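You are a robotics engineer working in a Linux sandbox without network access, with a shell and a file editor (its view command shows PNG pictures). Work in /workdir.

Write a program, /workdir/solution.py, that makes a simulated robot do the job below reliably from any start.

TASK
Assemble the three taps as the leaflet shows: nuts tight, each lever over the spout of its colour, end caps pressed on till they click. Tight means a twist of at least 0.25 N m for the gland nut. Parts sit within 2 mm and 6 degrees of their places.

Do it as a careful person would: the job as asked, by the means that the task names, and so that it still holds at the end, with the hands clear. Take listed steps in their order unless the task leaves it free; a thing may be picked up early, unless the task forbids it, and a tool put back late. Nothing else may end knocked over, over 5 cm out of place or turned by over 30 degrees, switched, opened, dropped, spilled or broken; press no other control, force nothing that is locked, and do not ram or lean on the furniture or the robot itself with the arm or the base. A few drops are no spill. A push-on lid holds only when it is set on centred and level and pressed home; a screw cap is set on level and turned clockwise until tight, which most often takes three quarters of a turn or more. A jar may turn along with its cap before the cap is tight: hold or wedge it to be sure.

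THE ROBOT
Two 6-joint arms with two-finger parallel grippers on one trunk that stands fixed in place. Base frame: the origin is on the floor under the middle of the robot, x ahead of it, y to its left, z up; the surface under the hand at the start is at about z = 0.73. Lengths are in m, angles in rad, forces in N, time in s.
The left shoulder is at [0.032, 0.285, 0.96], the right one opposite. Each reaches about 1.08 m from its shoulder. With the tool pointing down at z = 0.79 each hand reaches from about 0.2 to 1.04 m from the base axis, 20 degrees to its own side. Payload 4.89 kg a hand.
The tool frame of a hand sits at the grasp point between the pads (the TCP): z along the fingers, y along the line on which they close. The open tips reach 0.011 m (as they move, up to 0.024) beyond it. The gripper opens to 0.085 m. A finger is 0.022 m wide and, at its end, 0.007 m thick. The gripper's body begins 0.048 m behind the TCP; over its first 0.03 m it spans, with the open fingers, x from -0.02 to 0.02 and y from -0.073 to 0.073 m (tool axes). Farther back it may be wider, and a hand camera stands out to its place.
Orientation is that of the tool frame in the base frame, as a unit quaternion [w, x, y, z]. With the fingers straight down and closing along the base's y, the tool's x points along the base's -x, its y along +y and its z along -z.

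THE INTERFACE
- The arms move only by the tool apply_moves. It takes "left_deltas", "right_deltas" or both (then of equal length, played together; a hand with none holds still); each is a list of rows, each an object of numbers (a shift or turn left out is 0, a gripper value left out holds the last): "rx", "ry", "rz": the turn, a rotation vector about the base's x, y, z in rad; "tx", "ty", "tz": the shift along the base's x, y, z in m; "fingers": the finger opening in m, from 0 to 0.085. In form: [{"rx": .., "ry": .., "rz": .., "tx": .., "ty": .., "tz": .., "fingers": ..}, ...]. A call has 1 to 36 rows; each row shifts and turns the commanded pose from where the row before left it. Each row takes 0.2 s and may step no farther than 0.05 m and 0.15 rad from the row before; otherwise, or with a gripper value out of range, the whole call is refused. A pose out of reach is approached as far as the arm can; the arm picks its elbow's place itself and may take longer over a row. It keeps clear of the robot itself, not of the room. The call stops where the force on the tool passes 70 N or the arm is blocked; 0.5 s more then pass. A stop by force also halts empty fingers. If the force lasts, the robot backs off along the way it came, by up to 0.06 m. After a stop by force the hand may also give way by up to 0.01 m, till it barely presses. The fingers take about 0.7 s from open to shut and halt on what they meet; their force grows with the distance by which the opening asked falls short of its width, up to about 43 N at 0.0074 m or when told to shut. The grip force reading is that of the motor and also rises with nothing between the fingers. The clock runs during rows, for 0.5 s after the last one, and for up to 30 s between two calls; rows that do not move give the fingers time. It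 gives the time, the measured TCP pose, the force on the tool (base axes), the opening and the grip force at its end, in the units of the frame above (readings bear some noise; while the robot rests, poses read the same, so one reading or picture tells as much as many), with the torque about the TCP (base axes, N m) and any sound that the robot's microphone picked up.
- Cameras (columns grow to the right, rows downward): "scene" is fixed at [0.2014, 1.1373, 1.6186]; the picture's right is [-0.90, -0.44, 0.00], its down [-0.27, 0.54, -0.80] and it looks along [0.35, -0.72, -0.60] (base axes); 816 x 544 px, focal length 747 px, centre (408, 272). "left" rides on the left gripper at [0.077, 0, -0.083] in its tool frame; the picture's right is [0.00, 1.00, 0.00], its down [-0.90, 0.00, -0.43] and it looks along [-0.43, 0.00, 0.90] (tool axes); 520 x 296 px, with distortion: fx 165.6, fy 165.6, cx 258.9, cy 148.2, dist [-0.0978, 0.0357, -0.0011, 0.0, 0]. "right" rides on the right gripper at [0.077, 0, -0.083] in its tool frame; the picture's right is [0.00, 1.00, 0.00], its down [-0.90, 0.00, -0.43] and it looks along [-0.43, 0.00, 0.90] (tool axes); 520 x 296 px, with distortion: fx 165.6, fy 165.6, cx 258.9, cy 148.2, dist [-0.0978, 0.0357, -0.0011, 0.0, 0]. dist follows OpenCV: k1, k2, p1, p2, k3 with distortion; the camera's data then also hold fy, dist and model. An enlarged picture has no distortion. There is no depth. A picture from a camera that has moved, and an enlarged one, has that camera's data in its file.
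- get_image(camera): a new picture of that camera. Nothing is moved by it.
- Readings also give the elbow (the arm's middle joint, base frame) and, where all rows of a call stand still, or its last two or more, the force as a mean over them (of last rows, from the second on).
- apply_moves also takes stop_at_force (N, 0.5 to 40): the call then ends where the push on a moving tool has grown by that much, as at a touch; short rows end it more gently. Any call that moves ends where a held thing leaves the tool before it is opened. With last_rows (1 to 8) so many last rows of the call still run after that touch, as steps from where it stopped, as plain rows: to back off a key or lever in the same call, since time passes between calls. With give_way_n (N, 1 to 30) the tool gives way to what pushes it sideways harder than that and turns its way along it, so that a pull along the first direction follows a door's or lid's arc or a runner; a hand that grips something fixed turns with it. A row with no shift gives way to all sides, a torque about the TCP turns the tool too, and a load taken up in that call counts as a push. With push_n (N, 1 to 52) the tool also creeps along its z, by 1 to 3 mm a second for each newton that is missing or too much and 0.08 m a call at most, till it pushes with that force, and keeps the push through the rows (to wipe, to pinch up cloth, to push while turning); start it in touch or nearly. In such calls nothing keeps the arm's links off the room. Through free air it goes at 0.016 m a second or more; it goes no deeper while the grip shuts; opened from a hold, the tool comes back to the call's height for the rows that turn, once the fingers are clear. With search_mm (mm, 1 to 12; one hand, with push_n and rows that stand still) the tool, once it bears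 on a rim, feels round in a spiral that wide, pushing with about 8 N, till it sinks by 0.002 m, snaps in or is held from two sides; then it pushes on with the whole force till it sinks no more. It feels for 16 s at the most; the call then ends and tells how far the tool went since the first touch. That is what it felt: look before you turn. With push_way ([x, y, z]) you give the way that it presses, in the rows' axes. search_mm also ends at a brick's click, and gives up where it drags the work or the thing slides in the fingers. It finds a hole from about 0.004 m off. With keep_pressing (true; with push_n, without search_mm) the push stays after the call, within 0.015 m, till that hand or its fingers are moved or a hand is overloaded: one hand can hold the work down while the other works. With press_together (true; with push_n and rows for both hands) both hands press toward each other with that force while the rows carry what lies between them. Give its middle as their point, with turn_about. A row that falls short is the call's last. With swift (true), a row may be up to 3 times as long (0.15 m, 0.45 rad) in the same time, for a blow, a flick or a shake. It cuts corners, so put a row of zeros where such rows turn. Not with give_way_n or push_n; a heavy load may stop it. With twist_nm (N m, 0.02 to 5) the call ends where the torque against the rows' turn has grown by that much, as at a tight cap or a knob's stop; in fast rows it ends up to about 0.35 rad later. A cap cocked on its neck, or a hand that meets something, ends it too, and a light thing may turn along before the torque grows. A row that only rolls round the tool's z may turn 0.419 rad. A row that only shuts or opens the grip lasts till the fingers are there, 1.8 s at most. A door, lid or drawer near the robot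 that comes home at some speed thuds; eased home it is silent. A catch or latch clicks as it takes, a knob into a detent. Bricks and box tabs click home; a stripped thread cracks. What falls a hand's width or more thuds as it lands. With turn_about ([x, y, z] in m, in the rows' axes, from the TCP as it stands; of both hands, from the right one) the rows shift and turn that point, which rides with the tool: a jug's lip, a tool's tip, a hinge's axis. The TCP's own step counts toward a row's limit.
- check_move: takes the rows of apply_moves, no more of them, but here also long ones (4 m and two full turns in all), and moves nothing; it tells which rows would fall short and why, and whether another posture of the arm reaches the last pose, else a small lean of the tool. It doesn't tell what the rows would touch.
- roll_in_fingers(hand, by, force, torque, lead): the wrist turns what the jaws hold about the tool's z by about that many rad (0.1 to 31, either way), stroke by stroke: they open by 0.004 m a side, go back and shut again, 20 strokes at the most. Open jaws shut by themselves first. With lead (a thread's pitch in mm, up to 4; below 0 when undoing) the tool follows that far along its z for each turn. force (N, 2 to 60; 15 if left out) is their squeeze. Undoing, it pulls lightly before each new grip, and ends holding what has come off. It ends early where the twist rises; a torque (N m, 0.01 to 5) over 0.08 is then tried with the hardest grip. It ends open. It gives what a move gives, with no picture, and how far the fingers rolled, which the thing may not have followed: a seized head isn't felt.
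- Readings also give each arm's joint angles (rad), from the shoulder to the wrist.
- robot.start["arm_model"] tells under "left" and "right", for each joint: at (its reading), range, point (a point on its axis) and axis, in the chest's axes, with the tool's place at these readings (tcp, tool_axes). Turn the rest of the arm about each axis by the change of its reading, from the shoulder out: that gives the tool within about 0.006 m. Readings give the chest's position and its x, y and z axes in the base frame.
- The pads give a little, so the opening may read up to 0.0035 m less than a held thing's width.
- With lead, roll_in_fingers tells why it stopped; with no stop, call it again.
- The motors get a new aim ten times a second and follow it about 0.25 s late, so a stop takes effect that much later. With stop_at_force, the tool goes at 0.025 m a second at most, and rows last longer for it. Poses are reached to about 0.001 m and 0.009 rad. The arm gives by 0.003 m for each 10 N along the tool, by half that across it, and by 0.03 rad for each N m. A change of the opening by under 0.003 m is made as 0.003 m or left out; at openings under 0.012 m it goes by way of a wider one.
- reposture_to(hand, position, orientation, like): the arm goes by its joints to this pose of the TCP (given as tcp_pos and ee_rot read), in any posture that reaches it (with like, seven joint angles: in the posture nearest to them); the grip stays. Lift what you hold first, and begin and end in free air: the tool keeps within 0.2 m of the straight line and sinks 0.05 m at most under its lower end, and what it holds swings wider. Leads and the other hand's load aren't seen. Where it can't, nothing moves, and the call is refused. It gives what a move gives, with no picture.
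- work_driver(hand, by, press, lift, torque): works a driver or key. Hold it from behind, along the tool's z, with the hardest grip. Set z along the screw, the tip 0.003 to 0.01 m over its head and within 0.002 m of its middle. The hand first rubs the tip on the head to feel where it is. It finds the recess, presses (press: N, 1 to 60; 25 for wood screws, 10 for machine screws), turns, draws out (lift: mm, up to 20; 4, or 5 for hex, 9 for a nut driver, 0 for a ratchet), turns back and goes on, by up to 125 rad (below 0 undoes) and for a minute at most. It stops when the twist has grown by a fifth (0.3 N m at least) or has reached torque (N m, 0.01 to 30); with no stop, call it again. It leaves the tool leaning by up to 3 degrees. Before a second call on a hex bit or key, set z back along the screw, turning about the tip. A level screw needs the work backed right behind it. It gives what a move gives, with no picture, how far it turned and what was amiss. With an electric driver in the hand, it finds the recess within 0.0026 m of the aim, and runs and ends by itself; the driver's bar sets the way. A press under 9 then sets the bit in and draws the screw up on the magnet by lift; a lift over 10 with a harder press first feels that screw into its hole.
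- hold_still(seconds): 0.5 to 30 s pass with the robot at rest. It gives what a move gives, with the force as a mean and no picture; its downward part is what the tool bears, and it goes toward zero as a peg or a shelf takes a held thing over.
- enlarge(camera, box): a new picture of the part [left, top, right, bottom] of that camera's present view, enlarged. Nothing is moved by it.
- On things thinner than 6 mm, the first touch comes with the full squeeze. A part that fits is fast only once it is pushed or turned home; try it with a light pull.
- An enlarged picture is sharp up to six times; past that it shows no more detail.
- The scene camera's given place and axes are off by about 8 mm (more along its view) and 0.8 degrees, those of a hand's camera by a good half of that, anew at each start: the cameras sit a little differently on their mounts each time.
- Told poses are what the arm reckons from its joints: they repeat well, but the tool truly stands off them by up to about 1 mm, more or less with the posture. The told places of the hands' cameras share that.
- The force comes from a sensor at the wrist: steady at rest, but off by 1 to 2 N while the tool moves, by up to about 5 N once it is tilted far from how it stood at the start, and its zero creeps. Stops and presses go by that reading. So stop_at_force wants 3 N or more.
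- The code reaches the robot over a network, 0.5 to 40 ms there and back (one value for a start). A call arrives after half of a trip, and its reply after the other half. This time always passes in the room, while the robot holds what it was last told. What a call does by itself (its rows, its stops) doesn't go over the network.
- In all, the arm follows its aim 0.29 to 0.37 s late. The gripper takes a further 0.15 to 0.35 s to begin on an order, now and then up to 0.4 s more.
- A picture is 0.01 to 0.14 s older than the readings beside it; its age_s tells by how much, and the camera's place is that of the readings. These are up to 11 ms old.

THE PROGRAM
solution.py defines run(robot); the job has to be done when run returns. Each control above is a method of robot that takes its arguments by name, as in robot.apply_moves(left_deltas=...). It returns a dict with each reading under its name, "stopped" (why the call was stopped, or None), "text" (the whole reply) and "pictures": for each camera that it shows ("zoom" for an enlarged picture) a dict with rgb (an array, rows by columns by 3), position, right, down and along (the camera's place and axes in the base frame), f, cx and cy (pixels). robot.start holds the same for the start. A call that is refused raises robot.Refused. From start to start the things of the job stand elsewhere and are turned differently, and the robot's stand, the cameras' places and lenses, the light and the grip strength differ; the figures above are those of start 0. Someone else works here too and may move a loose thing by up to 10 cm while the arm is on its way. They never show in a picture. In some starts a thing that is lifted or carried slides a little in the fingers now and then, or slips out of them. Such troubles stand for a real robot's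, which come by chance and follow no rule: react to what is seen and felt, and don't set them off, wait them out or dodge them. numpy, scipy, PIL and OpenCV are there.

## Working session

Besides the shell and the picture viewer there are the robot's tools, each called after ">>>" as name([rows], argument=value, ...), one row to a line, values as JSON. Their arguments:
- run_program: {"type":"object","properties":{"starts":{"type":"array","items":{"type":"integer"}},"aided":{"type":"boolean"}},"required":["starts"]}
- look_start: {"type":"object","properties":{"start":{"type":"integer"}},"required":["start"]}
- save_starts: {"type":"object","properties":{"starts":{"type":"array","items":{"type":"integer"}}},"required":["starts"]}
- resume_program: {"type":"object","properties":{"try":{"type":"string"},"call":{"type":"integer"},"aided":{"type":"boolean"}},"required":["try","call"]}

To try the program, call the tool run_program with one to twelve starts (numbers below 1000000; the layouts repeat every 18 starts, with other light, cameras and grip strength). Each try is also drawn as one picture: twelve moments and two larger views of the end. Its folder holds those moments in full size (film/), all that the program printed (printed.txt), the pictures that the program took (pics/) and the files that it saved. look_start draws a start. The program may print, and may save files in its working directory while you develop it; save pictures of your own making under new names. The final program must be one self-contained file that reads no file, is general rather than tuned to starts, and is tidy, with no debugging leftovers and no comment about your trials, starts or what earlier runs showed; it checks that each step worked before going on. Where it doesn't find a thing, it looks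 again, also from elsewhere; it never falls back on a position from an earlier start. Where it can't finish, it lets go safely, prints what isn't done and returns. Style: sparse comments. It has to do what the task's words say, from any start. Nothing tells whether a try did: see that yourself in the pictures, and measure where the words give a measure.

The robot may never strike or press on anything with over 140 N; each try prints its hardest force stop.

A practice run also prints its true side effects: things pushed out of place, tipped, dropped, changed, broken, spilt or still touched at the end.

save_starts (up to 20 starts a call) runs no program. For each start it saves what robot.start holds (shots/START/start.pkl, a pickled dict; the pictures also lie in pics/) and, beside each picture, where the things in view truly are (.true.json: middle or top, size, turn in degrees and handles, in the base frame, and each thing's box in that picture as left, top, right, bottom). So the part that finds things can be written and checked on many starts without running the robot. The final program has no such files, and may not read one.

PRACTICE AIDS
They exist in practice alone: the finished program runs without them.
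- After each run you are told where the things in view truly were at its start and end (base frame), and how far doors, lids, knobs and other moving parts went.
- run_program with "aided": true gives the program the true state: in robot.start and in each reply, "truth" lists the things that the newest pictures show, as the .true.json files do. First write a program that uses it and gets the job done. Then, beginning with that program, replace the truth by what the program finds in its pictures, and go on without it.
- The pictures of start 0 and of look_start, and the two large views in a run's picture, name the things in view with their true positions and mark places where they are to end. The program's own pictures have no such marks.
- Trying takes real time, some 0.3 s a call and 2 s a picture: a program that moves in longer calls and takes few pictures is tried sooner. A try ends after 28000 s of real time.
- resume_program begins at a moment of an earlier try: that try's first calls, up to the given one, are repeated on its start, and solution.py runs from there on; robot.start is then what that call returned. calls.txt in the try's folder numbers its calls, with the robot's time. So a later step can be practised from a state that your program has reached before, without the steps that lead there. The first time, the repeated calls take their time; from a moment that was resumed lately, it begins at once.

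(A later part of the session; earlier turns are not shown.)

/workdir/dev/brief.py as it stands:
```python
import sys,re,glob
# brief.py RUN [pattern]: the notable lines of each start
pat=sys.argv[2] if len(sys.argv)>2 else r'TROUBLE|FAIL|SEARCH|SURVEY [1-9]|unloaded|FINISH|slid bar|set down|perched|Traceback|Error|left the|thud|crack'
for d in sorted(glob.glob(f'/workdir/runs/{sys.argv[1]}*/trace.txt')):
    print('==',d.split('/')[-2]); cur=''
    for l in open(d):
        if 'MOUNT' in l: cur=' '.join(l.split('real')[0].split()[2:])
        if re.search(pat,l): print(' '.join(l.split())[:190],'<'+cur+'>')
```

>>> run_program(starts=[150,151,152,153,154,156,157,158,159,160,161])

```text
start 150: the program ran to its end; ended at 2552 s after 1168 calls; force stops 0; side effects: none; picture: runs/023_start150/film.png
truly, at the start (base frame, m): tap bar middle [0.849, 0.084, 0.782], turned -3.0 degrees; tap cartridge middle [0.823, 0.355, 0.774], turned -17.0 degrees; sealing ring middle [0.978, 0.402, 0.742], turned -148.0 degrees; chrome collar middle [0.937, -0.02, 0.743], turned -91.0 degrees; white lever middle [0.796, -0.116, 0.745], turned -124.0 degrees; tap cartridge middle [1.007, 0.578, 0.774], turned 88.0 degrees; sealing ring middle [0.861, 0.632, 0.742], turned -145.0 degrees; chrome collar middle [0.874, -0.087, 0.743], turned -100.0 degrees; orange lever middle [0.918, -0.228, 0.745], turned -4.0 degrees; tap cartridge middle [0.918, 0.533, 0.774], turned 27.0 degrees; sealing ring middle [0.865, 0.546, 0.742], turned 76.0 degrees; chrome collar middle [1.014, -0.081, 0.743], turned -111.0 degrees; blue lever middle [0.904, 0.215, 0.745], turned 171.0 degrees; gland nut middle [0.766, 0.287, 0.748], turned 65.0 degrees; end cap middle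 [0.688, 0.198, 0.743], turned 173.0 degrees; gland nut middle [0.713, 0.476, 0.748], turned -48.0 degrees
truly, at the end (base frame, m): tap bar middle [0.809, 0.1, 0.782], turned 0.0 degrees; tap cartridge middle [0.714, 0.115, 0.836], turned -4.0 degrees; sealing ring middle [0.905, 0.115, 0.83], turned 162.0 degrees; chrome collar middle [0.809, 0.116, 0.843], turned -103.0 degrees; white lever middle [0.713, 0.096, 0.856], turned -4.0 degrees; sealing ring middle [0.81, 0.115, 0.83], turned 166.0 degrees; chrome collar middle [0.714, 0.115, 0.843], turned -90.0 degrees; orange lever middle [0.809, 0.096, 0.856], turned 0.0 degrees; chrome collar middle [0.904, 0.114, 0.844], turned 4.0 degrees; blue lever middle [0.904, 0.096, 0.856], turned 0.0 degrees; gland nut middle [0.904, 0.115, 0.828], turned -58.0 degrees; end cap middle [0.687, 0.199, 0.743], turned 173.0 degrees; gland nut middle [0.714, 0.115, 0.828], turned -126.0 degrees; end cap middle [0.734, -0.033, 0.743], turned -11.0 degrees; gland nut middle [0.809, 0.115, 0.828], turned 79.0 degrees; end cap middle [0.741, -0.236, 0.743], turned 158.0 degrees
Tap 1: the bar cannot be taken hold of.
Tap 2: the bar cannot be taken hold of.
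Tap 3: the bar cannot be taken hold of.
Not done on tap 1: end cap.
Not done on tap 2: end cap.
Not done on tap 3: end cap.

start 151: the program ran to its end; ended at 1523 s after 647 calls; force stops 0; side effects: none; picture: runs/023_start151/film.png
truly, at the start (base frame, m): tap bar middle [0.819, 0.177, 0.782], turned -92.0 degrees; tap cartridge middle [0.864, 0.368, 0.774], turned -3.0 degrees; sealing ring middle [0.947, 0.37, 0.742], turned -93.0 degrees; chrome collar middle [0.939, 0.173, 0.743], turned -141.0 degrees; white lever middle [0.76, -0.108, 0.745], turned -147.0 degrees; tap cartridge middle [0.77, 0.452, 0.774], turned -47.0 degrees; sealing ring middle [0.818, 0.646, 0.739], turned -15.0 degrees; chrome collar middle [0.835, -0.109, 0.743], turned 117.0 degrees; orange lever middle [0.76, -0.27, 0.745], turned -44.0 degrees; tap cartridge middle [0.958, 0.495, 0.774], turned -59.0 degrees; sealing ring middle [0.855, 0.549, 0.742], turned -7.0 degrees; chrome collar middle [0.87, -0.237, 0.743], turned 25.0 degrees; blue lever middle [0.929, 0.013, 0.745], turned 38.0 degrees; gland nut middle [0.7, 0.176, 0.748], turned -13.0 degrees; end cap middle [0.683, -0.035, 0.743], turned -92.0 degrees; gland nut middle [0.673, 0.44, 0.748], turned 166.0 degrees
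truly, at the end (base frame, m): tap bar middle [0.819, 0.176, 0.782], turned -92.0 degrees; sealing ring middle [0.834, 0.176, 0.83], turned -115.0 degrees; chrome collar middle [0.836, 0.271, 0.843], turned -97.0 degrees; white lever middle [0.817, 0.273, 0.857], turned -94.0 degrees; tap cartridge middle [0.837, 0.271, 0.836], turned -95.0 degrees; sealing ring middle [0.831, 0.081, 0.83], turned -140.0 degrees; chrome collar middle [0.833, 0.176, 0.843], turned 139.0 degrees; orange lever middle [0.815, 0.177, 0.857], turned -94.0 degrees; sealing ring middle [0.837, 0.271, 0.83], turned -30.0 degrees; chrome collar middle [0.831, 0.081, 0.843], turned 31.0 degrees; blue lever middle [0.812, 0.082, 0.857], turned -91.0 degrees; gland nut middle [0.834, 0.176, 0.828], turned -84.0 degrees; end cap middle [0.837, 0.271, 0.87], turned -48.0 degrees; gland nut middle [0.837, 0.271, 0.828], turned 113.0 degrees; end cap middle [0.834, 0.176, 0.87], turned -134.0 degrees; gland nut middle [0.831, 0.081, 0.828], turned 11.0 degrees

start 152: the program ran to its end; ended at 1443 s after 648 calls; force stops 0; side effects: none; picture: runs/023_start152/film.png
truly, at the start (base frame, m): tap bar middle [0.777, 0.189, 0.782], turned -91.0 degrees; tap cartridge middle [0.894, 0.247, 0.774], turned 152.0 degrees; sealing ring middle [0.824, 0.407, 0.742], turned -158.0 degrees; chrome collar middle [0.879, 0.032, 0.743], turned 118.0 degrees; white lever middle [0.771, -0.094, 0.745], turned -158.0 degrees; tap cartridge middle [0.927, 0.496, 0.774], turned -177.0 degrees; sealing ring middle [0.918, 0.299, 0.742], turned 51.0 degrees; chrome collar middle [0.911, 0.112, 0.743], turned 53.0 degrees; orange lever middle [0.895, -0.231, 0.745], turned 100.0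 degrees; tap cartridge middle [0.734, 0.459, 0.774], turned -127.0 degrees; sealing ring middle [0.799, 0.594, 0.742], turned 49.0 degrees; chrome collar middle [0.752, -0.281, 0.741], turned 25.0 degrees; blue lever middle [0.799, -0.022, 0.745], turned -105.0 degrees; gland nut middle [0.627, 0.112, 0.748], turned 13.0 degrees; end cap middle [0.674, 0.055, 0.743], turned -15.0 degrees; gland nut middle [0.615, 0.286, 0.748], turned -77.0 degrees
truly, at the end (base frame, m): tap bar middle [0.777, 0.189, 0.782], turned -91.0 degrees; tap cartridge middle [0.792, 0.188, 0.836], turned 86.0 degrees; chrome collar middle [0.791, 0.188, 0.843], turned 71.0 degrees; white lever middle [0.775, 0.285, 0.857], turned -94.0 degrees; sealing ring middle [0.79, 0.093, 0.83], turned 24.0 degrees; chrome collar middle [0.794, 0.284, 0.843], turned 82.0 degrees; orange lever middle [0.772, 0.189, 0.857], turned -93.0 degrees; tap cartridge middle [0.794, 0.284, 0.836], turned -94.0 degrees; sealing ring middle [0.794, 0.284, 0.83], turned 21.0 degrees; chrome collar middle [0.79, 0.093, 0.843], turned -10.0 degrees; blue lever middle [0.771, 0.095, 0.857], turned -94.0 degrees; gland nut middle [0.79, 0.094, 0.828], turned -36.0 degrees; end cap middle [0.794, 0.284, 0.87], turned -15.0 degrees; gland nut middle [0.794, 0.284, 0.828], turned -117.0 degrees; end cap middle [0.792, 0.188, 0.87], turned -77.0 degrees; gland nut middle [0.792, 0.189, 0.828], turned 13.0 degrees

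start 153: the program ran to its end; ended at 1758 s after 801 calls; force stops 0; side effects: none; picture: runs/023_start153/film.png
truly, at the start (base frame, m): tap bar middle [0.658, 0.361, 0.782], turned 82.0 degrees; tap cartridge middle [0.811, 0.322, 0.774], turned 92.0 degrees; sealing ring middle [0.772, 0.458, 0.742], turned 126.0 degrees; chrome collar middle [0.805, 0.025, 0.743], turned -90.0 degrees; white lever middle [0.724, -0.054, 0.745], turned -41.0 degrees; tap cartridge middle [0.778, 0.693, 0.774], turned 79.0 degrees; sealing ring middle [0.649, 0.641, 0.742], turned -34.0 degrees; chrome collar middle [0.821, -0.069, 0.743], turned -128.0 degrees; orange lever middle [0.652, -0.227, 0.743], turned 43.0 degrees; tap cartridge middle [0.949, 0.562, 0.742], turned -97.0 degrees; sealing ring middle [0.796, 0.63, 0.742], turned -86.0 degrees; chrome collar middle [0.868, 0.086, 0.743], turned -92.0 degrees; blue lever middle [0.721, 0.026, 0.745], turned -55.0 degrees; gland nut middle [0.513, 0.524, 0.745], turned 3.0 degrees; end cap middle [0.635, 0.11, 0.743], turned -167.0 degrees; gland nut middle [0.519, 0.609, 0.746], turned -48.0 degrees
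truly, at the end (base frame, m): tap bar middle [0.658, 0.361, 0.782], turned 82.0 degrees; tap cartridge middle [0.63, 0.269, 0.836], turned 79.0 degrees; sealing ring middle [0.644, 0.362, 0.83], turned 85.0 degrees; chrome collar middle [0.629, 0.269, 0.844], turned -67.0 degrees; white lever middle [0.649, 0.265, 0.857], turned 79.0 degrees; tap cartridge middle [0.643, 0.362, 0.836], turned 82.0 degrees; sealing ring middle [0.63, 0.269, 0.83], turned -62.0 degrees; chrome collar middle [0.655, 0.457, 0.843], turned -98.0 degrees; orange lever middle [0.662, 0.36, 0.857], turned 82.0 degrees; sealing ring middle [0.656, 0.457, 0.83], turned -112.0 degrees; chrome collar middle [0.642, 0.363, 0.843], turned -68.0 degrees; blue lever middle [0.674, 0.454, 0.857], turned 82.0 degrees; gland nut middle [0.643, 0.363, 0.828], turned -56.0 degrees; end cap middle [0.63, 0.269, 0.87], turned -145.0 degrees; gland nut middle [0.655, 0.457, 0.828], turned -116.0 degrees; end cap middle [0.643, 0.362, 0.87], turned -65.0 degrees

start 154: the program ran to its end; ended at 1414 s after 612 calls; force stops 0; side effects: none; picture: runs/023_start154/film.png
truly, at the start (base frame, m): tap bar middle [0.77, 0.221, 0.782], turned -91.0 degrees; tap cartridge middle [0.883, 0.355, 0.774], turned -79.0 degrees; sealing ring middle [0.87, 0.3, 0.742], turned -39.0 degrees; chrome collar middle [0.899, 0.067, 0.743], turned 74.0 degrees; white lever middle [0.714, -0.09, 0.745], turned 46.0 degrees; tap cartridge middle [0.829, 0.57, 0.774], turned -5.0 degrees; sealing ring middle [0.773, 0.665, 0.742], turned -76.0 degrees; chrome collar middle [0.737, -0.217, 0.743], turned 179.0 degrees; orange lever middle [0.74, -0.153, 0.745], turned -91.0 degrees; tap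 cartridge middle [0.734, 0.534, 0.774], turned 34.0 degrees; sealing ring middle [0.905, 0.665, 0.742], turned -57.0 degrees; chrome collar middle [0.856, -0.204, 0.743], turned 119.0 degrees; blue lever middle [0.884, 0.157, 0.745], turned -41.0 degrees; gland nut middle [0.577, 0.291, 0.748], turned 22.0 degrees; end cap middle [0.649, 0.026, 0.743], turned 91.0 degrees; gland nut middle [0.663, 0.304, 0.748], turned -68.0 degrees
truly, at the end (base frame, m): tap bar middle [0.77, 0.221, 0.782], turned -91.0 degrees; tap cartridge middle [0.783, 0.126, 0.836], turned -88.0 degrees; chrome collar middle [0.786, 0.316, 0.843], turned 103.0 degrees; white lever middle [0.767, 0.317, 0.857], turned -94.0 degrees; tap cartridge middle [0.785, 0.221, 0.836], turned -94.0 degrees; sealing ring middle [0.786, 0.316, 0.83], turned -95.0 degrees; chrome collar middle [0.785, 0.221, 0.843], turned -121.0 degrees; orange lever middle [0.766, 0.223, 0.857], turned -94.0 degrees; tap cartridge middle [0.787, 0.316, 0.836], turned 86.0 degrees; sealing ring middle [0.784, 0.126, 0.83], turned -101.0 degrees; chrome collar middle [0.784, 0.126, 0.843], turned 148.0 degrees; blue lever middle [0.764, 0.125, 0.857], turned -88.0 degrees; gland nut middle [0.786, 0.316, 0.828], turned -26.0 degrees; end cap middle [0.787, 0.316, 0.87], turned 125.0 degrees; gland nut middle [0.784, 0.126, 0.828], turned -134.0 degrees; end cap middle [0.783, 0.126, 0.87], turned -76.0 degrees

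start 156: the program ran to its end; ended at 1383 s after 627 calls; force stops 0; side effects: none; picture: runs/023_start156/film.png
truly, at the start (base frame, m): tap bar middle [0.72, 0.164, 0.782], turned -90.0 degrees; tap cartridge middle [0.818, 0.263, 0.774], turned 130.0 degrees; sealing ring middle [0.829, 0.359, 0.742], turned -105.0 degrees; chrome collar middle [0.854, 0.087, 0.743], turned 156.0 degrees; white lever middle [0.709, -0.139, 0.745], turned -74.0 degrees; tap cartridge middle [0.954, 0.506, 0.742], turned 101.0 degrees; sealing ring middle [0.707, 0.399, 0.742], turned -127.0 degrees; chrome collar middle [0.713, -0.299, 0.742], turned 82.0 degrees; orange lever middle [0.635, -0.227, 0.745], turned -167.0 degrees; tap cartridge middle [0.794, 0.471, 0.774], turned 67.0 degrees; sealing ring middle [0.871, 0.305, 0.742], turned -31.0 degrees; chrome collar middle [0.837, -0.28, 0.743], turned 162.0 degrees; blue lever middle [0.848, 0.004, 0.745], turned -58.0 degrees; gland nut middle [0.57, 0.358, 0.748], turned -162.0 degrees; end cap middle [0.623, -0.006, 0.743], turned 75.0 degrees; gland nut middle [0.567, 0.291, 0.748], turned 179.0 degrees
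truly, at the end (base frame, m): tap bar middle [0.72, 0.164, 0.782], turned -90.0 degrees; tap cartridge middle [0.735, 0.163, 0.836], turned 88.0 degrees; sealing ring middle [0.735, 0.164, 0.83], turned -120.0 degrees; chrome collar middle [0.734, 0.259, 0.843], turned -158.0 degrees; white lever middle [0.716, 0.26, 0.857], turned -94.0 degrees; sealing ring middle [0.735, 0.259, 0.83], turned -120.0 degrees; chrome collar middle [0.735, 0.068, 0.843], turned 49.0 degrees; orange lever middle [0.716, 0.164, 0.857], turned -92.0 degrees; tap cartridge middle [0.735, 0.259, 0.836], turned -94.0 degrees; sealing ring middle [0.735, 0.068, 0.83], turned -62.0 degrees; chrome collar middle [0.735, 0.163, 0.844], turned -168.0 degrees; blue lever middle [0.716, 0.069, 0.857], turned -91.0 degrees; gland nut middle [0.735, 0.259, 0.828], turned -174.0 degrees; end cap middle [0.735, 0.259, 0.87], turned 144.0 degrees; gland nut middle [0.735, 0.164, 0.828], turned -176.0 degrees; end cap middle [0.735, 0.163, 0.87], turned -107.0 degrees

start 157: the program ran to its end; ended at 1255 s after 553 calls; force stops 0; side effects: none; picture: runs/023_start157/film.png
truly, at the start (base frame, m): tap bar middle [0.759, 0.239, 0.782], turned -96.0 degrees; tap cartridge middle [0.852, 0.449, 0.774], turned -120.0 degrees; sealing ring middle [0.742, 0.452, 0.742], turned 57.0 degrees; chrome collar middle [0.857, 0.021, 0.743], turned -134.0 degrees; white lever middle [0.729, -0.053, 0.745], turned 48.0 degrees; tap cartridge middle [0.727, 0.525, 0.774], turned 19.0 degrees; sealing ring middle [0.864, 0.524, 0.742], turned -90.0 degrees; chrome collar middle [0.836, -0.095, 0.743], turned 162.0 degrees; orange lever middle [0.847, -0.205, 0.745], turned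 175.0 degrees; tap cartridge middle [0.715, 0.589, 0.774], turned 31.0 degrees; sealing ring middle [0.686, 0.688, 0.742], turned -61.0 degrees; chrome collar middle [0.703, -0.195, 0.743], turned -14.0 degrees; blue lever middle [0.701, 0.025, 0.745], turned -90.0 degrees; gland nut middle [0.509, 0.259, 0.744], turned -96.0 degrees; end cap middle [0.619, 0.077, 0.743], turned 39.0 degrees; gland nut middle [0.545, 0.386, 0.748], turned -61.0 degrees
truly, at the end (base frame, m): tap bar middle [0.759, 0.239, 0.782], turned -96.0 degrees; tap cartridge middle [0.763, 0.143, 0.836], turned -98.0 degrees; sealing ring middle [0.774, 0.236, 0.83], turned 51.0 degrees; chrome collar middle [0.774, 0.237, 0.844], turned -110.0 degrees; white lever middle [0.765, 0.333, 0.857], turned -95.0 degrees; tap cartridge middle [0.785, 0.331, 0.836], turned 85.0 degrees; chrome collar middle [0.763, 0.143, 0.843], turned 176.0 degrees; orange lever middle [0.755, 0.24, 0.857], turned -98.0 degrees; tap cartridge middle [0.774, 0.237, 0.836], turned 81.0 degrees; sealing ring middle [0.785, 0.331, 0.83], turned -4.0 degrees; chrome collar middle [0.784, 0.331, 0.843], turned 70.0 degrees; blue lever middle [0.744, 0.146, 0.857], turned -98.0 degrees; gland nut middle [0.784, 0.332, 0.828], turned -157.0 degrees; end cap middle [0.785, 0.331, 0.87], turned 63.0 degrees; gland nut middle [0.774, 0.237, 0.828], turned -54.0 degrees; end cap middle [0.774, 0.237, 0.87], turned -51.0 degrees

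start 158: the program ran to its end; ended at 1419 s after 637 calls; force stops 0; side effects: none; picture: runs/023_start158/film.png
truly, at the start (base frame, m): tap bar middle [0.779, 0.196, 0.782], turned -89.0 degrees; tap cartridge middle [0.699, 0.388, 0.774], turned 170.0 degrees; sealing ring middle [0.872, 0.348, 0.742], turned 7.0 degrees; chrome collar middle [0.901, 0.208, 0.743], turned 11.0 degrees; white lever middle [0.758, -0.099, 0.745], turned -89.0 degrees; tap cartridge middle [0.893, 0.418, 0.774], turned 86.0 degrees; sealing ring middle [0.82, 0.48, 0.742], turned -151.0 degrees; chrome collar middle [0.94, -0.147, 0.743], turned 82.0 degrees; orange lever middle [0.718, -0.215, 0.745], turned 157.0 degrees; tap cartridge middle [0.928, 0.514, 0.774], turned 149.0 degrees; sealing ring middle [0.73, 0.472, 0.742], turned -37.0 degrees; chrome collar middle [0.801, -0.199, 0.743], turned -122.0 degrees; blue lever middle [0.757, -0.02, 0.745], turned -89.0 degrees; gland nut middle [0.682, 0.195, 0.748], turned 3.0 degrees; end cap middle [0.672, -0.004, 0.743], turned -103.0 degrees; gland nut middle [0.618, 0.66, 0.747], turned 99.0 degrees
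truly, at the end (base frame, m): tap bar middle [0.779, 0.196, 0.782], turned -89.0 degrees; tap cartridge middle [0.793, 0.291, 0.836], turned 87.0 degrees; sealing ring middle [0.795, 0.102, 0.83], turned -33.0 degrees; chrome collar middle [0.792, 0.292, 0.843], turned 42.0 degrees; white lever middle [0.774, 0.292, 0.857], turned -92.0 degrees; tap cartridge middle [0.794, 0.196, 0.836], turned 87.0 degrees; sealing ring middle [0.794, 0.197, 0.83], turned 155.0 degrees; chrome collar middle [0.794, 0.102, 0.843], turned 149.0 degrees; orange lever middle [0.774, 0.198, 0.857], turned -93.0 degrees; tap cartridge middle [0.795, 0.101, 0.836], turned 88.0 degrees; sealing ring middle [0.793, 0.292, 0.83], turned -57.0 degrees; chrome collar middle [0.793, 0.197, 0.843], turned -93.0 degrees; blue lever middle [0.775, 0.102, 0.857], turned -92.0 degrees; gland nut middle [0.794, 0.196, 0.828], turned -59.0 degrees; end cap middle [0.793, 0.291, 0.87], turned -54.0 degrees; gland nut middle [0.795, 0.101, 0.828], turned -75.0 degrees

start 159: the program ran to its end; ended at 1257 s after 563 calls; force stops 0; side effects: none; picture: runs/023_start159/film.png
truly, at the start (base frame, m): tap bar middle [0.672, 0.238, 0.782], turned 165.0 degrees; tap cartridge middle [0.775, 0.486, 0.774], turned -1.0 degrees; sealing ring middle [0.686, 0.418, 0.742], turned 167.0 degrees; chrome collar middle [0.82, 0.084, 0.743], turned 83.0 degrees; white lever middle [0.729, -0.08, 0.745], turned -86.0 degrees; tap cartridge middle [0.842, 0.631, 0.774], turned 65.0 degrees; sealing ring middle [0.77, 0.692, 0.742], turned -109.0 degrees; chrome collar middle [0.767, -0.169, 0.742], turned 71.0 degrees; orange lever middle [0.638, -0.127, 0.745], turned 63.0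 degrees; tap cartridge middle [0.847, 0.714, 0.774], turned 132.0 degrees; sealing ring middle [0.72, 0.76, 0.741], turned -124.0 degrees; chrome collar middle [0.841, -0.077, 0.743], turned 99.0 degrees; blue lever middle [0.72, 0.088, 0.745], turned -35.0 degrees; gland nut middle [0.606, 0.577, 0.748], turned 15.0 degrees; end cap middle [0.619, 0.113, 0.743], turned 166.0 degrees; gland nut middle [0.633, 0.652, 0.748], turned 69.0 degrees
truly, at the end (base frame, m): tap bar middle [0.672, 0.238, 0.782], turned 165.0 degrees; tap cartridge middle [0.76, 0.2, 0.836], turned -16.0 degrees; sealing ring middle [0.759, 0.2, 0.83], turned 149.0 degrees; chrome collar middle [0.759, 0.2, 0.843], turned 99.0 degrees; white lever middle [0.764, 0.218, 0.857], turned 165.0 degrees; tap cartridge middle [0.668, 0.224, 0.836], turned -15.0 degrees; sealing ring middle [0.668, 0.223, 0.83], turned -153.0 degrees; chrome collar middle [0.575, 0.247, 0.844], turned 33.0 degrees; orange lever middle [0.672, 0.242, 0.857], turned 165.0 degrees; tap cartridge middle [0.576, 0.247, 0.836], turned 164.0 degrees; sealing ring middle [0.576, 0.248, 0.83], turned 135.0 degrees; chrome collar middle [0.667, 0.224, 0.844], turned 115.0 degrees; blue lever middle [0.58, 0.266, 0.857], turned 164.0 degrees; gland nut middle [0.668, 0.224, 0.828], turned -14.0 degrees; end cap middle [0.76, 0.2, 0.87], turned 177.0 degrees; gland nut middle [0.576, 0.248, 0.828], turned 38.0 degrees

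start 160: the program ran to its end; ended at 1639 s after 710 calls; force stops 0; side effects: none; picture: runs/023_start160/film.png
truly, at the start (base frame, m): tap bar middle [0.823, 0.192, 0.782], turned -91.0 degrees; tap cartridge middle [0.951, 0.185, 0.774], turned -34.0 degrees; sealing ring middle [0.848, 0.398, 0.742], turned -149.0 degrees; chrome collar middle [0.746, -0.021, 0.743], turned -92.0 degrees; white lever middle [0.82, -0.112, 0.745], turned -66.0 degrees; tap cartridge middle [0.949, 0.481, 0.774], turned -129.0 degrees; sealing ring middle [0.863, 0.617, 0.742], turned 102.0 degrees; chrome collar middle [0.919, -0.127, 0.743], turned 3.0 degrees; orange lever middle [0.836, -0.249, 0.745], turned -151.0 degrees; tap cartridge middle [0.93, 0.586, 0.774], turned -57.0 degrees; sealing ring middle [0.745, 0.542, 0.742], turned -67.0 degrees; chrome collar middle [0.919, -0.218, 0.743], turned -113.0 degrees; blue lever middle [0.94, 0.037, 0.745], turned 94.0 degrees; gland nut middle [0.694, 0.177, 0.748], turned -156.0 degrees; end cap middle [0.688, -0.02, 0.743], turned -91.0 degrees; gland nut middle [0.672, 0.576, 0.748], turned -6.0 degrees
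truly, at the end (base frame, m): tap bar middle [0.823, 0.192, 0.782], turned -91.0 degrees; tap cartridge middle [0.836, 0.098, 0.836], turned -92.0 degrees; chrome collar middle [0.839, 0.288, 0.843], turned -63.0 degrees; white lever middle [0.82, 0.289, 0.857], turned -94.0 degrees; sealing ring middle [0.836, 0.098, 0.83], turned 54.0 degrees; chrome collar middle [0.837, 0.192, 0.843], turned 27.0 degrees; orange lever middle [0.818, 0.193, 0.857], turned -93.0 degrees; tap cartridge middle [0.839, 0.288, 0.836], turned -95.0 degrees; sealing ring middle [0.84, 0.287, 0.83], turned -91.0 degrees; chrome collar middle [0.835, 0.098, 0.843], turned -103.0 degrees; blue lever middle [0.816, 0.098, 0.857], turned -92.0 degrees; gland nut middle [0.836, 0.097, 0.828], turned 136.0 degrees; end cap middle [0.839, 0.288, 0.87], turned -57.0 degrees; gland nut middle [0.838, 0.192, 0.828], turned -105.0 degrees; end cap middle [0.837, 0.192, 0.87], turned -76.0 degrees; gland nut middle [0.84, 0.287, 0.828], turned -116.0 degrees

start 161: the program ran to its end; ended at 1391 s after 595 calls; force stops 0; side effects: none; picture: runs/023_start161/film.png
truly, at the start (base frame, m): tap bar middle [0.799, 0.193, 0.782], turned -95.0 degrees; tap cartridge middle [0.907, 0.219, 0.774], turned -139.0 degrees; sealing ring middle [0.913, 0.282, 0.742], turned 23.0 degrees; chrome collar middle [0.914, 0.092, 0.743], turned -67.0 degrees; white lever middle [0.756, -0.084, 0.745], turned -49.0 degrees; tap cartridge middle [0.826, 0.651, 0.774], turned 44.0 degrees; sealing ring middle [0.773, 0.423, 0.742], turned -92.0 degrees; chrome collar middle [0.768, -0.273, 0.742], turned 12.0 degrees; orange lever middle [0.884, -0.238, 0.745], turned -49.0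 degrees; tap cartridge middle [0.862, 0.584, 0.774], turned -122.0 degrees; sealing ring middle [0.965, 0.353, 0.742], turned 13.0 degrees; chrome collar middle [0.91, -0.118, 0.743], turned -91.0 degrees; blue lever middle [0.758, -0.02, 0.745], turned -95.0 degrees; gland nut middle [0.683, 0.383, 0.748], turned 14.0 degrees; end cap middle [0.683, 0.063, 0.743], turned -13.0 degrees; gland nut middle [0.618, 0.442, 0.747], turned -79.0 degrees
truly, at the end (base frame, m): tap bar middle [0.799, 0.193, 0.782], turned -95.0 degrees; tap cartridge middle [0.807, 0.097, 0.836], turned -94.0 degrees; chrome collar middle [0.822, 0.286, 0.843], turned -26.0 degrees; white lever middle [0.803, 0.288, 0.857], turned -97.0 degrees; tap cartridge middle [0.822, 0.286, 0.836], turned 83.0 degrees; sealing ring middle [0.823, 0.286, 0.83], turned -100.0 degrees; chrome collar middle [0.806, 0.098, 0.843], turned -26.0 degrees; orange lever middle [0.794, 0.193, 0.857], turned -93.0 degrees; tap cartridge middle [0.814, 0.192, 0.836], turned -94.0 degrees; sealing ring middle [0.807, 0.098, 0.83], turned -7.0 degrees; chrome collar middle [0.813, 0.192, 0.843], turned -44.0 degrees; blue lever middle [0.787, 0.099, 0.857], turned -93.0 degrees; gland nut middle [0.814, 0.192, 0.828], turned -29.0 degrees; end cap middle [0.822, 0.286, 0.87], turned -4.0 degrees; gland nut middle [0.822, 0.286, 0.828], turned -147.0 degrees; end cap middle [0.814, 0.192, 0.87], turned 93.0 degrees
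```

```bash
cd /workdir; python3 dev/brief.py 023 | grep -v 'set down' | cut -c1-200; grep -l leant runs/023*/trace.txt
```

```text
== 023_start150
214 slid bar [-47. 17.2 -0. ] [810.2 115.7 825.2] <cartridge 0>
245 TROUBLE Trouble('the bar is still too far off') <cartridge 0>
254 seated FAIL 2 off [-2. 1.9 27.3] rot [-1.7 -1.7 0.6] s0.47 through -9.00 <cartridge 0>
254 SEARCH [715.5 114.7 825.3] 0 <cartridge 0>
298 slid bar [-9.4 3.4 -0. ] [808.9 115.7 825.5] <cartridge 0>
353 move z 870.6 F [ 0.6 -0.2 0.2] o 0.0 g 17 ['heard: thud', 'stopped in row 15 (left hand): the held thing left the tool; the commanded pose is now the measured one'] <cartridge 0>
353 TROUBLE Trouble('the left arm was stopped: stopped in row 15 (left hand): the held thing left the tool; the commanded pose is now the measured one') <cartridge 0>
358 unloaded [752.4 122.1 925.2] <cartridge 0>
362 seated FAIL 2 off [-2. 1.5 28.8] rot [-2.4 -2.1 4.3] s0.50 through -9.00 <cartridge 0>
362 SEARCH [752.4 122.1 925.2] 1 <cartridge 0>
600 {'stop_at_force': 12} z 749.6 F [ 0.2 -0.7 -0.4] o 24.3 g 0 ['stopped in row 4 (left hand): the held thing left the tool; the commanded pose is now the measured one'] <sealing ring 1>
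600 TROUBLE Trouble('the sealing ring is not in the hand as it was') <sealing ring 1>
604 unloaded [861.6 632.3 775.6] <sealing ring 1>
604 SEARCH [861.6 632.3 775.6] 0 <sealing ring 1>
677 TROUBLE Missing('the sealing ring was missed', array([1. , 0.4, 0.7])) <sealing ring 2>
677 SEARCH [978.2 402.5 741.9] 0 <sealing ring 2>
741 move z 915.4 F [ 0.1 0.1 -0.1] o 25.2 g 0 ['heard: thud', 'stopped in row 16 (left hand): the held thing left the tool; the commanded pose is now the measured one'] <sealing ring 2>
741 TROUBLE Trouble('the left arm was stopped: stopped in row 16 (left hand): the held thing left the tool; the commanded pose is now the measured one') <sealing ring 2>
746 unloaded [873.6 198.3 940.6] <sealing ring 2>
748 seated FAIL 1 off [-1.2 1.8 0.6] rot [-0.1 -0.6 0. ] s0.70 through 0.73 <sealing ring 2>
748 SEARCH [873.6 198.3 940.6] 1 <sealing ring 2>
1454 TROUBLE Missing('no further collar is to be seen') <collar 2>
1457 seated FAIL 1 off [-0.8 0.6 0.9] rot [ 0. -0.8 0. ] s0.27 through -9.00 <collar 2>
1834 TROUBLE Trouble('the tap is out of reach') <lever 2>
1853 unloaded [815.4 285.3 762.7] <lever 2>
1857 seated FAIL 1 off [ 0.1 1.4 10.6] rot [-0.3 -0. -2. ] s0.16 through -9.00 <lever 2>
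1857 SEARCH [815.4 285.3 762.7] 0 <lever 2>
1921 TROUBLE Trouble('the bar cannot be taken hold of') <end cap 0>
1921 TROUBLE Trouble('the bar cannot be taken hold of') <end cap 0>
1921 TROUBLE Trouble('the bar cannot be taken hold of') <end cap 0>
1921 TROUBLE Trouble('the bar cannot be taken hold of') <end cap 0>
1928 seated FAIL 2 off [ 0.5 2.5 -0.6] rot [-0.9 0.4 0. ] s0.15 through -9.00 <end cap 0>
1928 SURVEY 3 <end cap 0>
1995 TROUBLE Trouble('the bar cannot be taken hold of') <end cap 0>
1995 TROUBLE Trouble('the bar cannot be taken hold of') <end cap 0>
1995 TROUBLE Trouble('the bar cannot be taken hold of') <end cap 0>
1995 TROUBLE Trouble('the bar cannot be taken hold of') <end cap 0>
2031 seated FAIL 2 off [-1.2 2.7 0.7] rot [-1. -0.6 -0. ] s0.14 through -9.00 <end cap 0>
2031 SURVEY 7 <end cap 0>
2101 TROUBLE Trouble('the bar cannot be taken hold of') <end cap 0>
2101 TROUBLE Trouble('the bar cannot be taken hold of') <end cap 1>
2101 TROUBLE Trouble('the bar cannot be taken hold of') <end cap 1>
2101 TROUBLE Trouble('the bar cannot be taken hold of') <end cap 1>
2101 TROUBLE Trouble('the bar cannot be taken hold of') <end cap 1>
2138 seated FAIL 2 off [-0.9 2.2 0.7] rot [-0.8 -0.5 -0. ] s0.20 through -9.00 <end cap 1>
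2138 SURVEY 3 <end cap 1>
2206 TROUBLE Trouble('the bar cannot be taken hold of') <end cap 1>
2206 TROUBLE Trouble('the bar cannot be taken hold of') <end cap 1>
2206 TROUBLE Trouble('the bar cannot be taken hold of') <end cap 1>
2206 TROUBLE Trouble('the bar cannot be taken hold of') <end cap 1>
2242 seated FAIL 2 off [ 0.6 3.6 -0.7] rot [-1.6 0.4 0. ] s0.20 through -9.00 <end cap 1>
2242 SURVEY 7 <end cap 1>
2311 TROUBLE Trouble('the bar cannot be taken hold of') <end cap 1>
2311 TROUBLE Trouble('the bar cannot be taken hold of') <end cap 2>
2311 TROUBLE Trouble('the bar cannot be taken hold of') <end cap 2>
2311 TROUBLE Trouble('the bar cannot be taken hold of') <end cap 2>
2311 TROUBLE Trouble('the bar cannot be taken hold of') <end cap 2>
2346 seated FAIL 1 off [-0.4 0.7 -1.8] rot [-0.3 -0.1 0. ] s0.22 through -9.00 <end cap 2>
2346 SURVEY 3 <end cap 2>
2414 TROUBLE Trouble('the bar cannot be taken hold of') <end cap 2>
2414 TROUBLE Trouble('the bar cannot be taken hold of') <end cap 2>
2414 TROUBLE Trouble('the bar cannot be taken hold of') <end cap 2>
2414 TROUBLE Trouble('the bar cannot be taken hold of') <end cap 2>
2449 seated FAIL 1 off [-0.3 0.5 -1.3] rot [-0.2 0. 0. ] s0.20 through -9.00 <end cap 2>
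2449 SURVEY 7 <end cap 2>
2518 TROUBLE Trouble('the bar cannot be taken hold of') <end cap 2>
2518 FINISH [5, 5, 5] real 2871 cpu 677 <end cap 2>
== 023_start151
368 TROUBLE Missing('the sealing ring cannot be taken where it lies', array([0.8, 0.6, 0.7])) <sealing ring 2>
368 SEARCH [817. 645. 737.] 0 <sealing ring 2>
1517 FINISH [6, 6, 6] real 1859 cpu 220 <end cap 2>
== 023_start152
388 {'stop_at_force': 12} z 747.3 F [ 0. 0.8 -0.5] o 25.1 g 0 ['stopped in row 3 (left hand): the held thing left the tool; the commanded pose is now the measured one'] <sealing ring 1>
388 TROUBLE Trouble('the sealing ring is not in the hand as it was') <sealing ring 1>
393 unloaded [823.1 408.1 773.5] <sealing ring 1>
393 SEARCH [823.1 408.1 773.5] 0 <sealing ring 1>
1437 FINISH [6, 6, 6] real 1853 cpu 209 <end cap 2>
== 023_start153
47 SURVEY FAILED Traceback (most recent call last): <>
47 SURVEY 1 <>
300 move z 870.3 F [-0.1 -0.3 0.3] o 0.0 g 32 ['heard: thud', 'stopped in row 16 (left hand): the held thing left the tool; the commanded pose is now the measured one'] <cartridge 1>
300 TROUBLE Trouble('the left arm was stopped: stopped in row 16 (left hand): the held thing left the tool; the commanded pose is now the measured one') <cartridge 1>
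304 unloaded [704.8 429.6 924.2] <cartridge 1>
308 seated FAIL 2 off [ 0.5 1.3 20.4] rot [-1.4 1.2 -1.4] s0.49 through -9.00 <cartridge 1>
308 SEARCH [704.8 429.6 924.2] 0 <cartridge 1>
390 TROUBLE Missing('the cartridge was missed', array([1. , 0.6, 0.7])) <cartridge 2>
390 SEARCH [950.4 561. 740.8] 0 <cartridge 2>
428 TROUBLE Missing('the cartridge was missed', array([0.9, 0.5, 0.7])) <cartridge 2>
428 SEARCH [948.4 542.3 740.5] 1 <cartridge 2>
479 TROUBLE Missing('the cartridge was missed', array([1. , 0.6, 0.7])) <cartridge 2>
479 SEARCH [950.3 559.7 740.7] 2 <cartridge 2>
528 TROUBLE Missing('the cartridge was missed', array([0.9, 0.5, 0.7])) <cartridge 2>
533 seated FAIL 2 off [-0.1 1.4 24.8] rot [-2. 1.4 1.7] s0.41 through -9.00 <cartridge 2>
533 SURVEY 3 <cartridge 2>
645 TROUBLE Missing('the cartridge was missed', array([0.9, 0.5, 0.7])) <cartridge 2>
645 SEARCH [948.2 544.8 741.1] 4 <cartridge 2>
696 TROUBLE Missing('the cartridge was missed', array([1. , 0.6, 0.7])) <cartridge 2>
696 SEARCH [950.9 562.4 741.2] 5 <cartridge 2>
1425 move z 880.5 F [-1.1 0.5 0.4] o 0.0 g 16 ['heard: thud', 'stopped in row 5 (left hand): the held thing left the tool; the commanded pose is now the measured one'] <collar 1>
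1425 TROUBLE Trouble('the left arm was stopped: stopped in row 5 (left hand): the held thing left the tool; the commanded pose is now the measured one') <collar 1>
1430 unloaded [868.7 84.7 906. ] <collar 1>
1430 SEARCH [868.7 84.7 906. ] 0 <collar 1>
1753 FINISH [6, 6, 6] real 2268 cpu 473 <end cap 2>
== 023_start154
364 measured sealing ring [870.3 299.8 743.3] tilt1 yaw-0 s0.57 w0.04 sh0.27 [0.5, 0.34] moved 1.0 FAIL <sealing ring 1>
364 TROUBLE Missing('the sealing ring is not where it was', array([0.9, 0.3, 0.7])) <sealing ring 1>
364 SEARCH [870.7 298.9 741.1] 0 <sealing ring 1>
390 measured sealing ring [864.9 295.6 743.9] tilt8 yaw0 s0.14 w-0.10 sh0.58 [0.14, 0.06] moved 6.3 FAIL <sealing ring 1>
390 TROUBLE Missing('the sealing ring is not where it was', array([0.9, 0.3, 0.7])) <sealing ring 1>
390 SEARCH [870.3 299.7 741.7] 1 <sealing ring 1>
426 {'fingers': 0.025} tcp [883.8 359.3 763.4] F [-0.2 0.2 0.3] o 26.4 g 4 ['stopped in row 1 (left hand): the held thing left the tool; the commanded pose is now the measured one'] <sealing ring 1>
428 {'stop_at_force': 12} z 751.1 F [ 0.1 0.1 -0.2] o 24.3 g 0 ['stopped in row 4 (left hand): the held thing left the tool; the commanded pose is now the measured one'] <sealing ring 1>
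428 TROUBLE Trouble('the sealing ring is not in the hand as it was') <sealing ring 1>
432 unloaded [883.8 359.3 775.7] <sealing ring 1>
432 SEARCH [883.8 359.3 775.7] 2 <sealing ring 1>
468 {'fingers': 0.025} tcp [883.7 357.6 764.2] F [-0.3 0.3 0.5] o 26.4 g 4 ['stopped in row 1 (left hand): the held thing left the tool; the commanded pose is now the measured one'] <sealing ring 1>
1408 FINISH [6, 6, 6] real 1879 cpu 231 <end cap 2>
== 023_start156
502 TROUBLE Missing('the gland nut cannot be taken where it lies', array([0.5, 0.4, 0.7])) <gland nut 0>
502 SEARCH [516.6 434.3 746.5] 0 <gland nut 0>
1376 FINISH [6, 6, 6] real 1801 cpu 217 <end cap 2>
== 023_start157
1249 FINISH [6, 6, 6] real 1562 cpu 150 <end cap 2>
== 023_start158
1184 move z 915.5 F [-0.3 0. -0.3] o 0.0 g 19 ['heard: thud', 'stopped in row 12 (left hand): the held thing left the tool; the commanded pose is now the measured one'] <lever 1>
1184 TROUBLE Trouble('the left arm was stopped: stopped in row 12 (left hand): the held thing left the tool; the commanded pose is now the measured one') <lever 1>
1189 unloaded [679.7 103.5 940.6] <lever 1>
1189 SEARCH [679.7 103.5 940.6] 0 <lever 1>
1413 FINISH [6, 6, 6] real 1805 cpu 216 <end cap 2>
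== 023_start159
1252 FINISH [6, 6, 6] real 1575 cpu 151 <end cap 2>
== 023_start160
439 {'fingers': 0.025} tcp [864.3 618.4 763. ] F [0.8 0.1 0.3] o 34.8 g 0 ['stopped in row 1 (left hand): the held thing left the tool; the commanded pose is now the measured one'] <sealing ring 2>
442 TROUBLE Missing('the sealing ring was missed', array([0.9, 0.6, 0.7])) <sealing ring 2>
442 SEARCH [864.4 618.5 741.8] 0 <sealing ring 2>
473 {'fingers': 0.025} tcp [864.5 619.3 763. ] F [0.6 0.7 0. ] o 27.6 g 0 ['stopped in row 1 (left hand): the held thing left the tool; the commanded pose is now the measured one'] <sealing ring 2>
476 TROUBLE Missing('the sealing ring was missed', array([0.9, 0.6, 0.7])) <sealing ring 2>
476 SEARCH [864.4 619. 741.8] 1 <sealing ring 2>
1633 FINISH [6, 6, 6] real 2018 cpu 279 <end cap 2>
== 023_start161
281 TROUBLE Missing('the cartridge cannot be taken where it lies', array([0.9, 0.2, 0.8])) <cartridge 2>
281 SEARCH [907.7 217.9 773.8] 0 <cartridge 2>
1384 FINISH [6, 6, 6] real 1813 cpu 232 <end cap 2>
```

```bash
cd /workdir; grep -n -E 'calibrated|find_bar|slid bar|  tap ' runs/023_start150/trace.txt | cut -c1-200 | head -40; sed -n '/SURVEY FAILED/,/SURVEY 1/p' runs/023_start153/trace.txt | cut -c1-200; head -12 runs/023_start153/trace.txt | cut -c1-200
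```

```text
2:    47 find_bar True (array([849.5,  99.4, 825.4]), -3.1, ['white', 'orange', 'blue'], array([  7. ,  50.2, -22. ]))
3:    83 calibrated left [-2.4 -1.7  7.7  0.2 -0.  -2.9] [755.3 104.2 825.1 850.4  99.9 825.2 945.6  95.6 825.2]
14:   153 calibrated right [ 1.  -1.9 -5.1  2.  -3.4 -9.9] [ 741.8 -235.6  738.3]
44:   214 slid bar [-47.   17.2  -0. ] [810.2 115.7 825.2]
45:   245 calibrated left [-2.3 -1.9  8.  -1.  -0.8 -4.2] [715.5 114.7 825.3 810.6 114.8 825.5 905.5 115.  825.6]
78:   298 slid bar [-9.4  3.4 -0. ] [808.9 115.7 825.5]
79:   329 calibrated left [-2.3 -1.5  7.8  0.5 -0.9 -3.5] [714.5 115.1 825.3 809.6 115.5 825.3 904.9 115.8 825.3]
124:   420   tap True off [0.1 0.1 0. ] rot [ 0. -0.  0.] score 0.85
137:   457   tap True off [ 0.  -0.2 -0. ] rot [0. 0. 0.] score 0.91
160:   534   tap True off [ 0.  -0.3  0. ] rot [-0. -0.  0.] score 0.83
173:   572   tap True off [ 0.  -0.2  0.1] rot [ 0.   0.  -0.2] score 0.73
217:   646   tap True off [0.2 0.4 0.1] rot [-0.   0.   0.1] score 0.71
300:   794   tap True off [-0.1  0.3  0. ] rot [-0.   0.   0.3] score 0.69
313:   833   tap True off [ 0.5 -0.1  0. ] rot [ 0.  -0.  -0.2] score 0.63
329:  1000   tap True off [ 0.5 -0.2  0. ] rot [ 0.  -0.   0.2] score 0.63
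345:  1156   tap True off [ 0.1 -0.   0. ] rot [ 0.  -0.   0.5] score 0.58
371:  1362   tap True off [-0.9  0.6 -0. ] rot [ 0.  0. -0.] score 0.66
394:  1442   tap True off [-0.6  0.2 -0.1] rot [0.  0.  0.3] score 0.59
448:  1616   tap True off [-0.  -0.3  0. ] rot [-0.   0.   0.2] score 0.63
473:  1703   tap True off [ 0.5  0.7 -0.1] rot [-0.   0.   0.2] score 0.74
499:  1798   tap True off [-0.2  0.9 -0.1] rot [-0.  -0.  -0.2] score 0.69
551:  1899   tap True off [ 0.4 -0.6 -0. ] rot [0. 0. 0.] score 0.78
    47 SURVEY FAILED Traceback (most recent call last):
  File "solution.py", line 1986, in survey_
    try: _survey(s, a)
         ~~~~~~~^^^^^^
  File "solution.py", line 1458, in survey
    raise Missing("the bar is not to be seen")
<run_path>.Missing: the bar is not to be seen

    47 SURVEY 1
     0 SURVEY 0
    47 find_bar False []
    47 SURVEY FAILED Traceback (most recent call last):
  File "solution.py", line 1986, in survey_
    try: _survey(s, a)
         ~~~~~~~^^^^^^
  File "solution.py", line 1458, in survey
    raise Missing("the bar is not to be seen")
<run_path>.Missing: the bar is not to be seen

    47 SURVEY 1
   101 find_bar True (array([654.2, 360.9, 824.8]), 82.3, ['white', 'orange', 'blue'], array([ -0.4,  30.8, -26.5]))
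```

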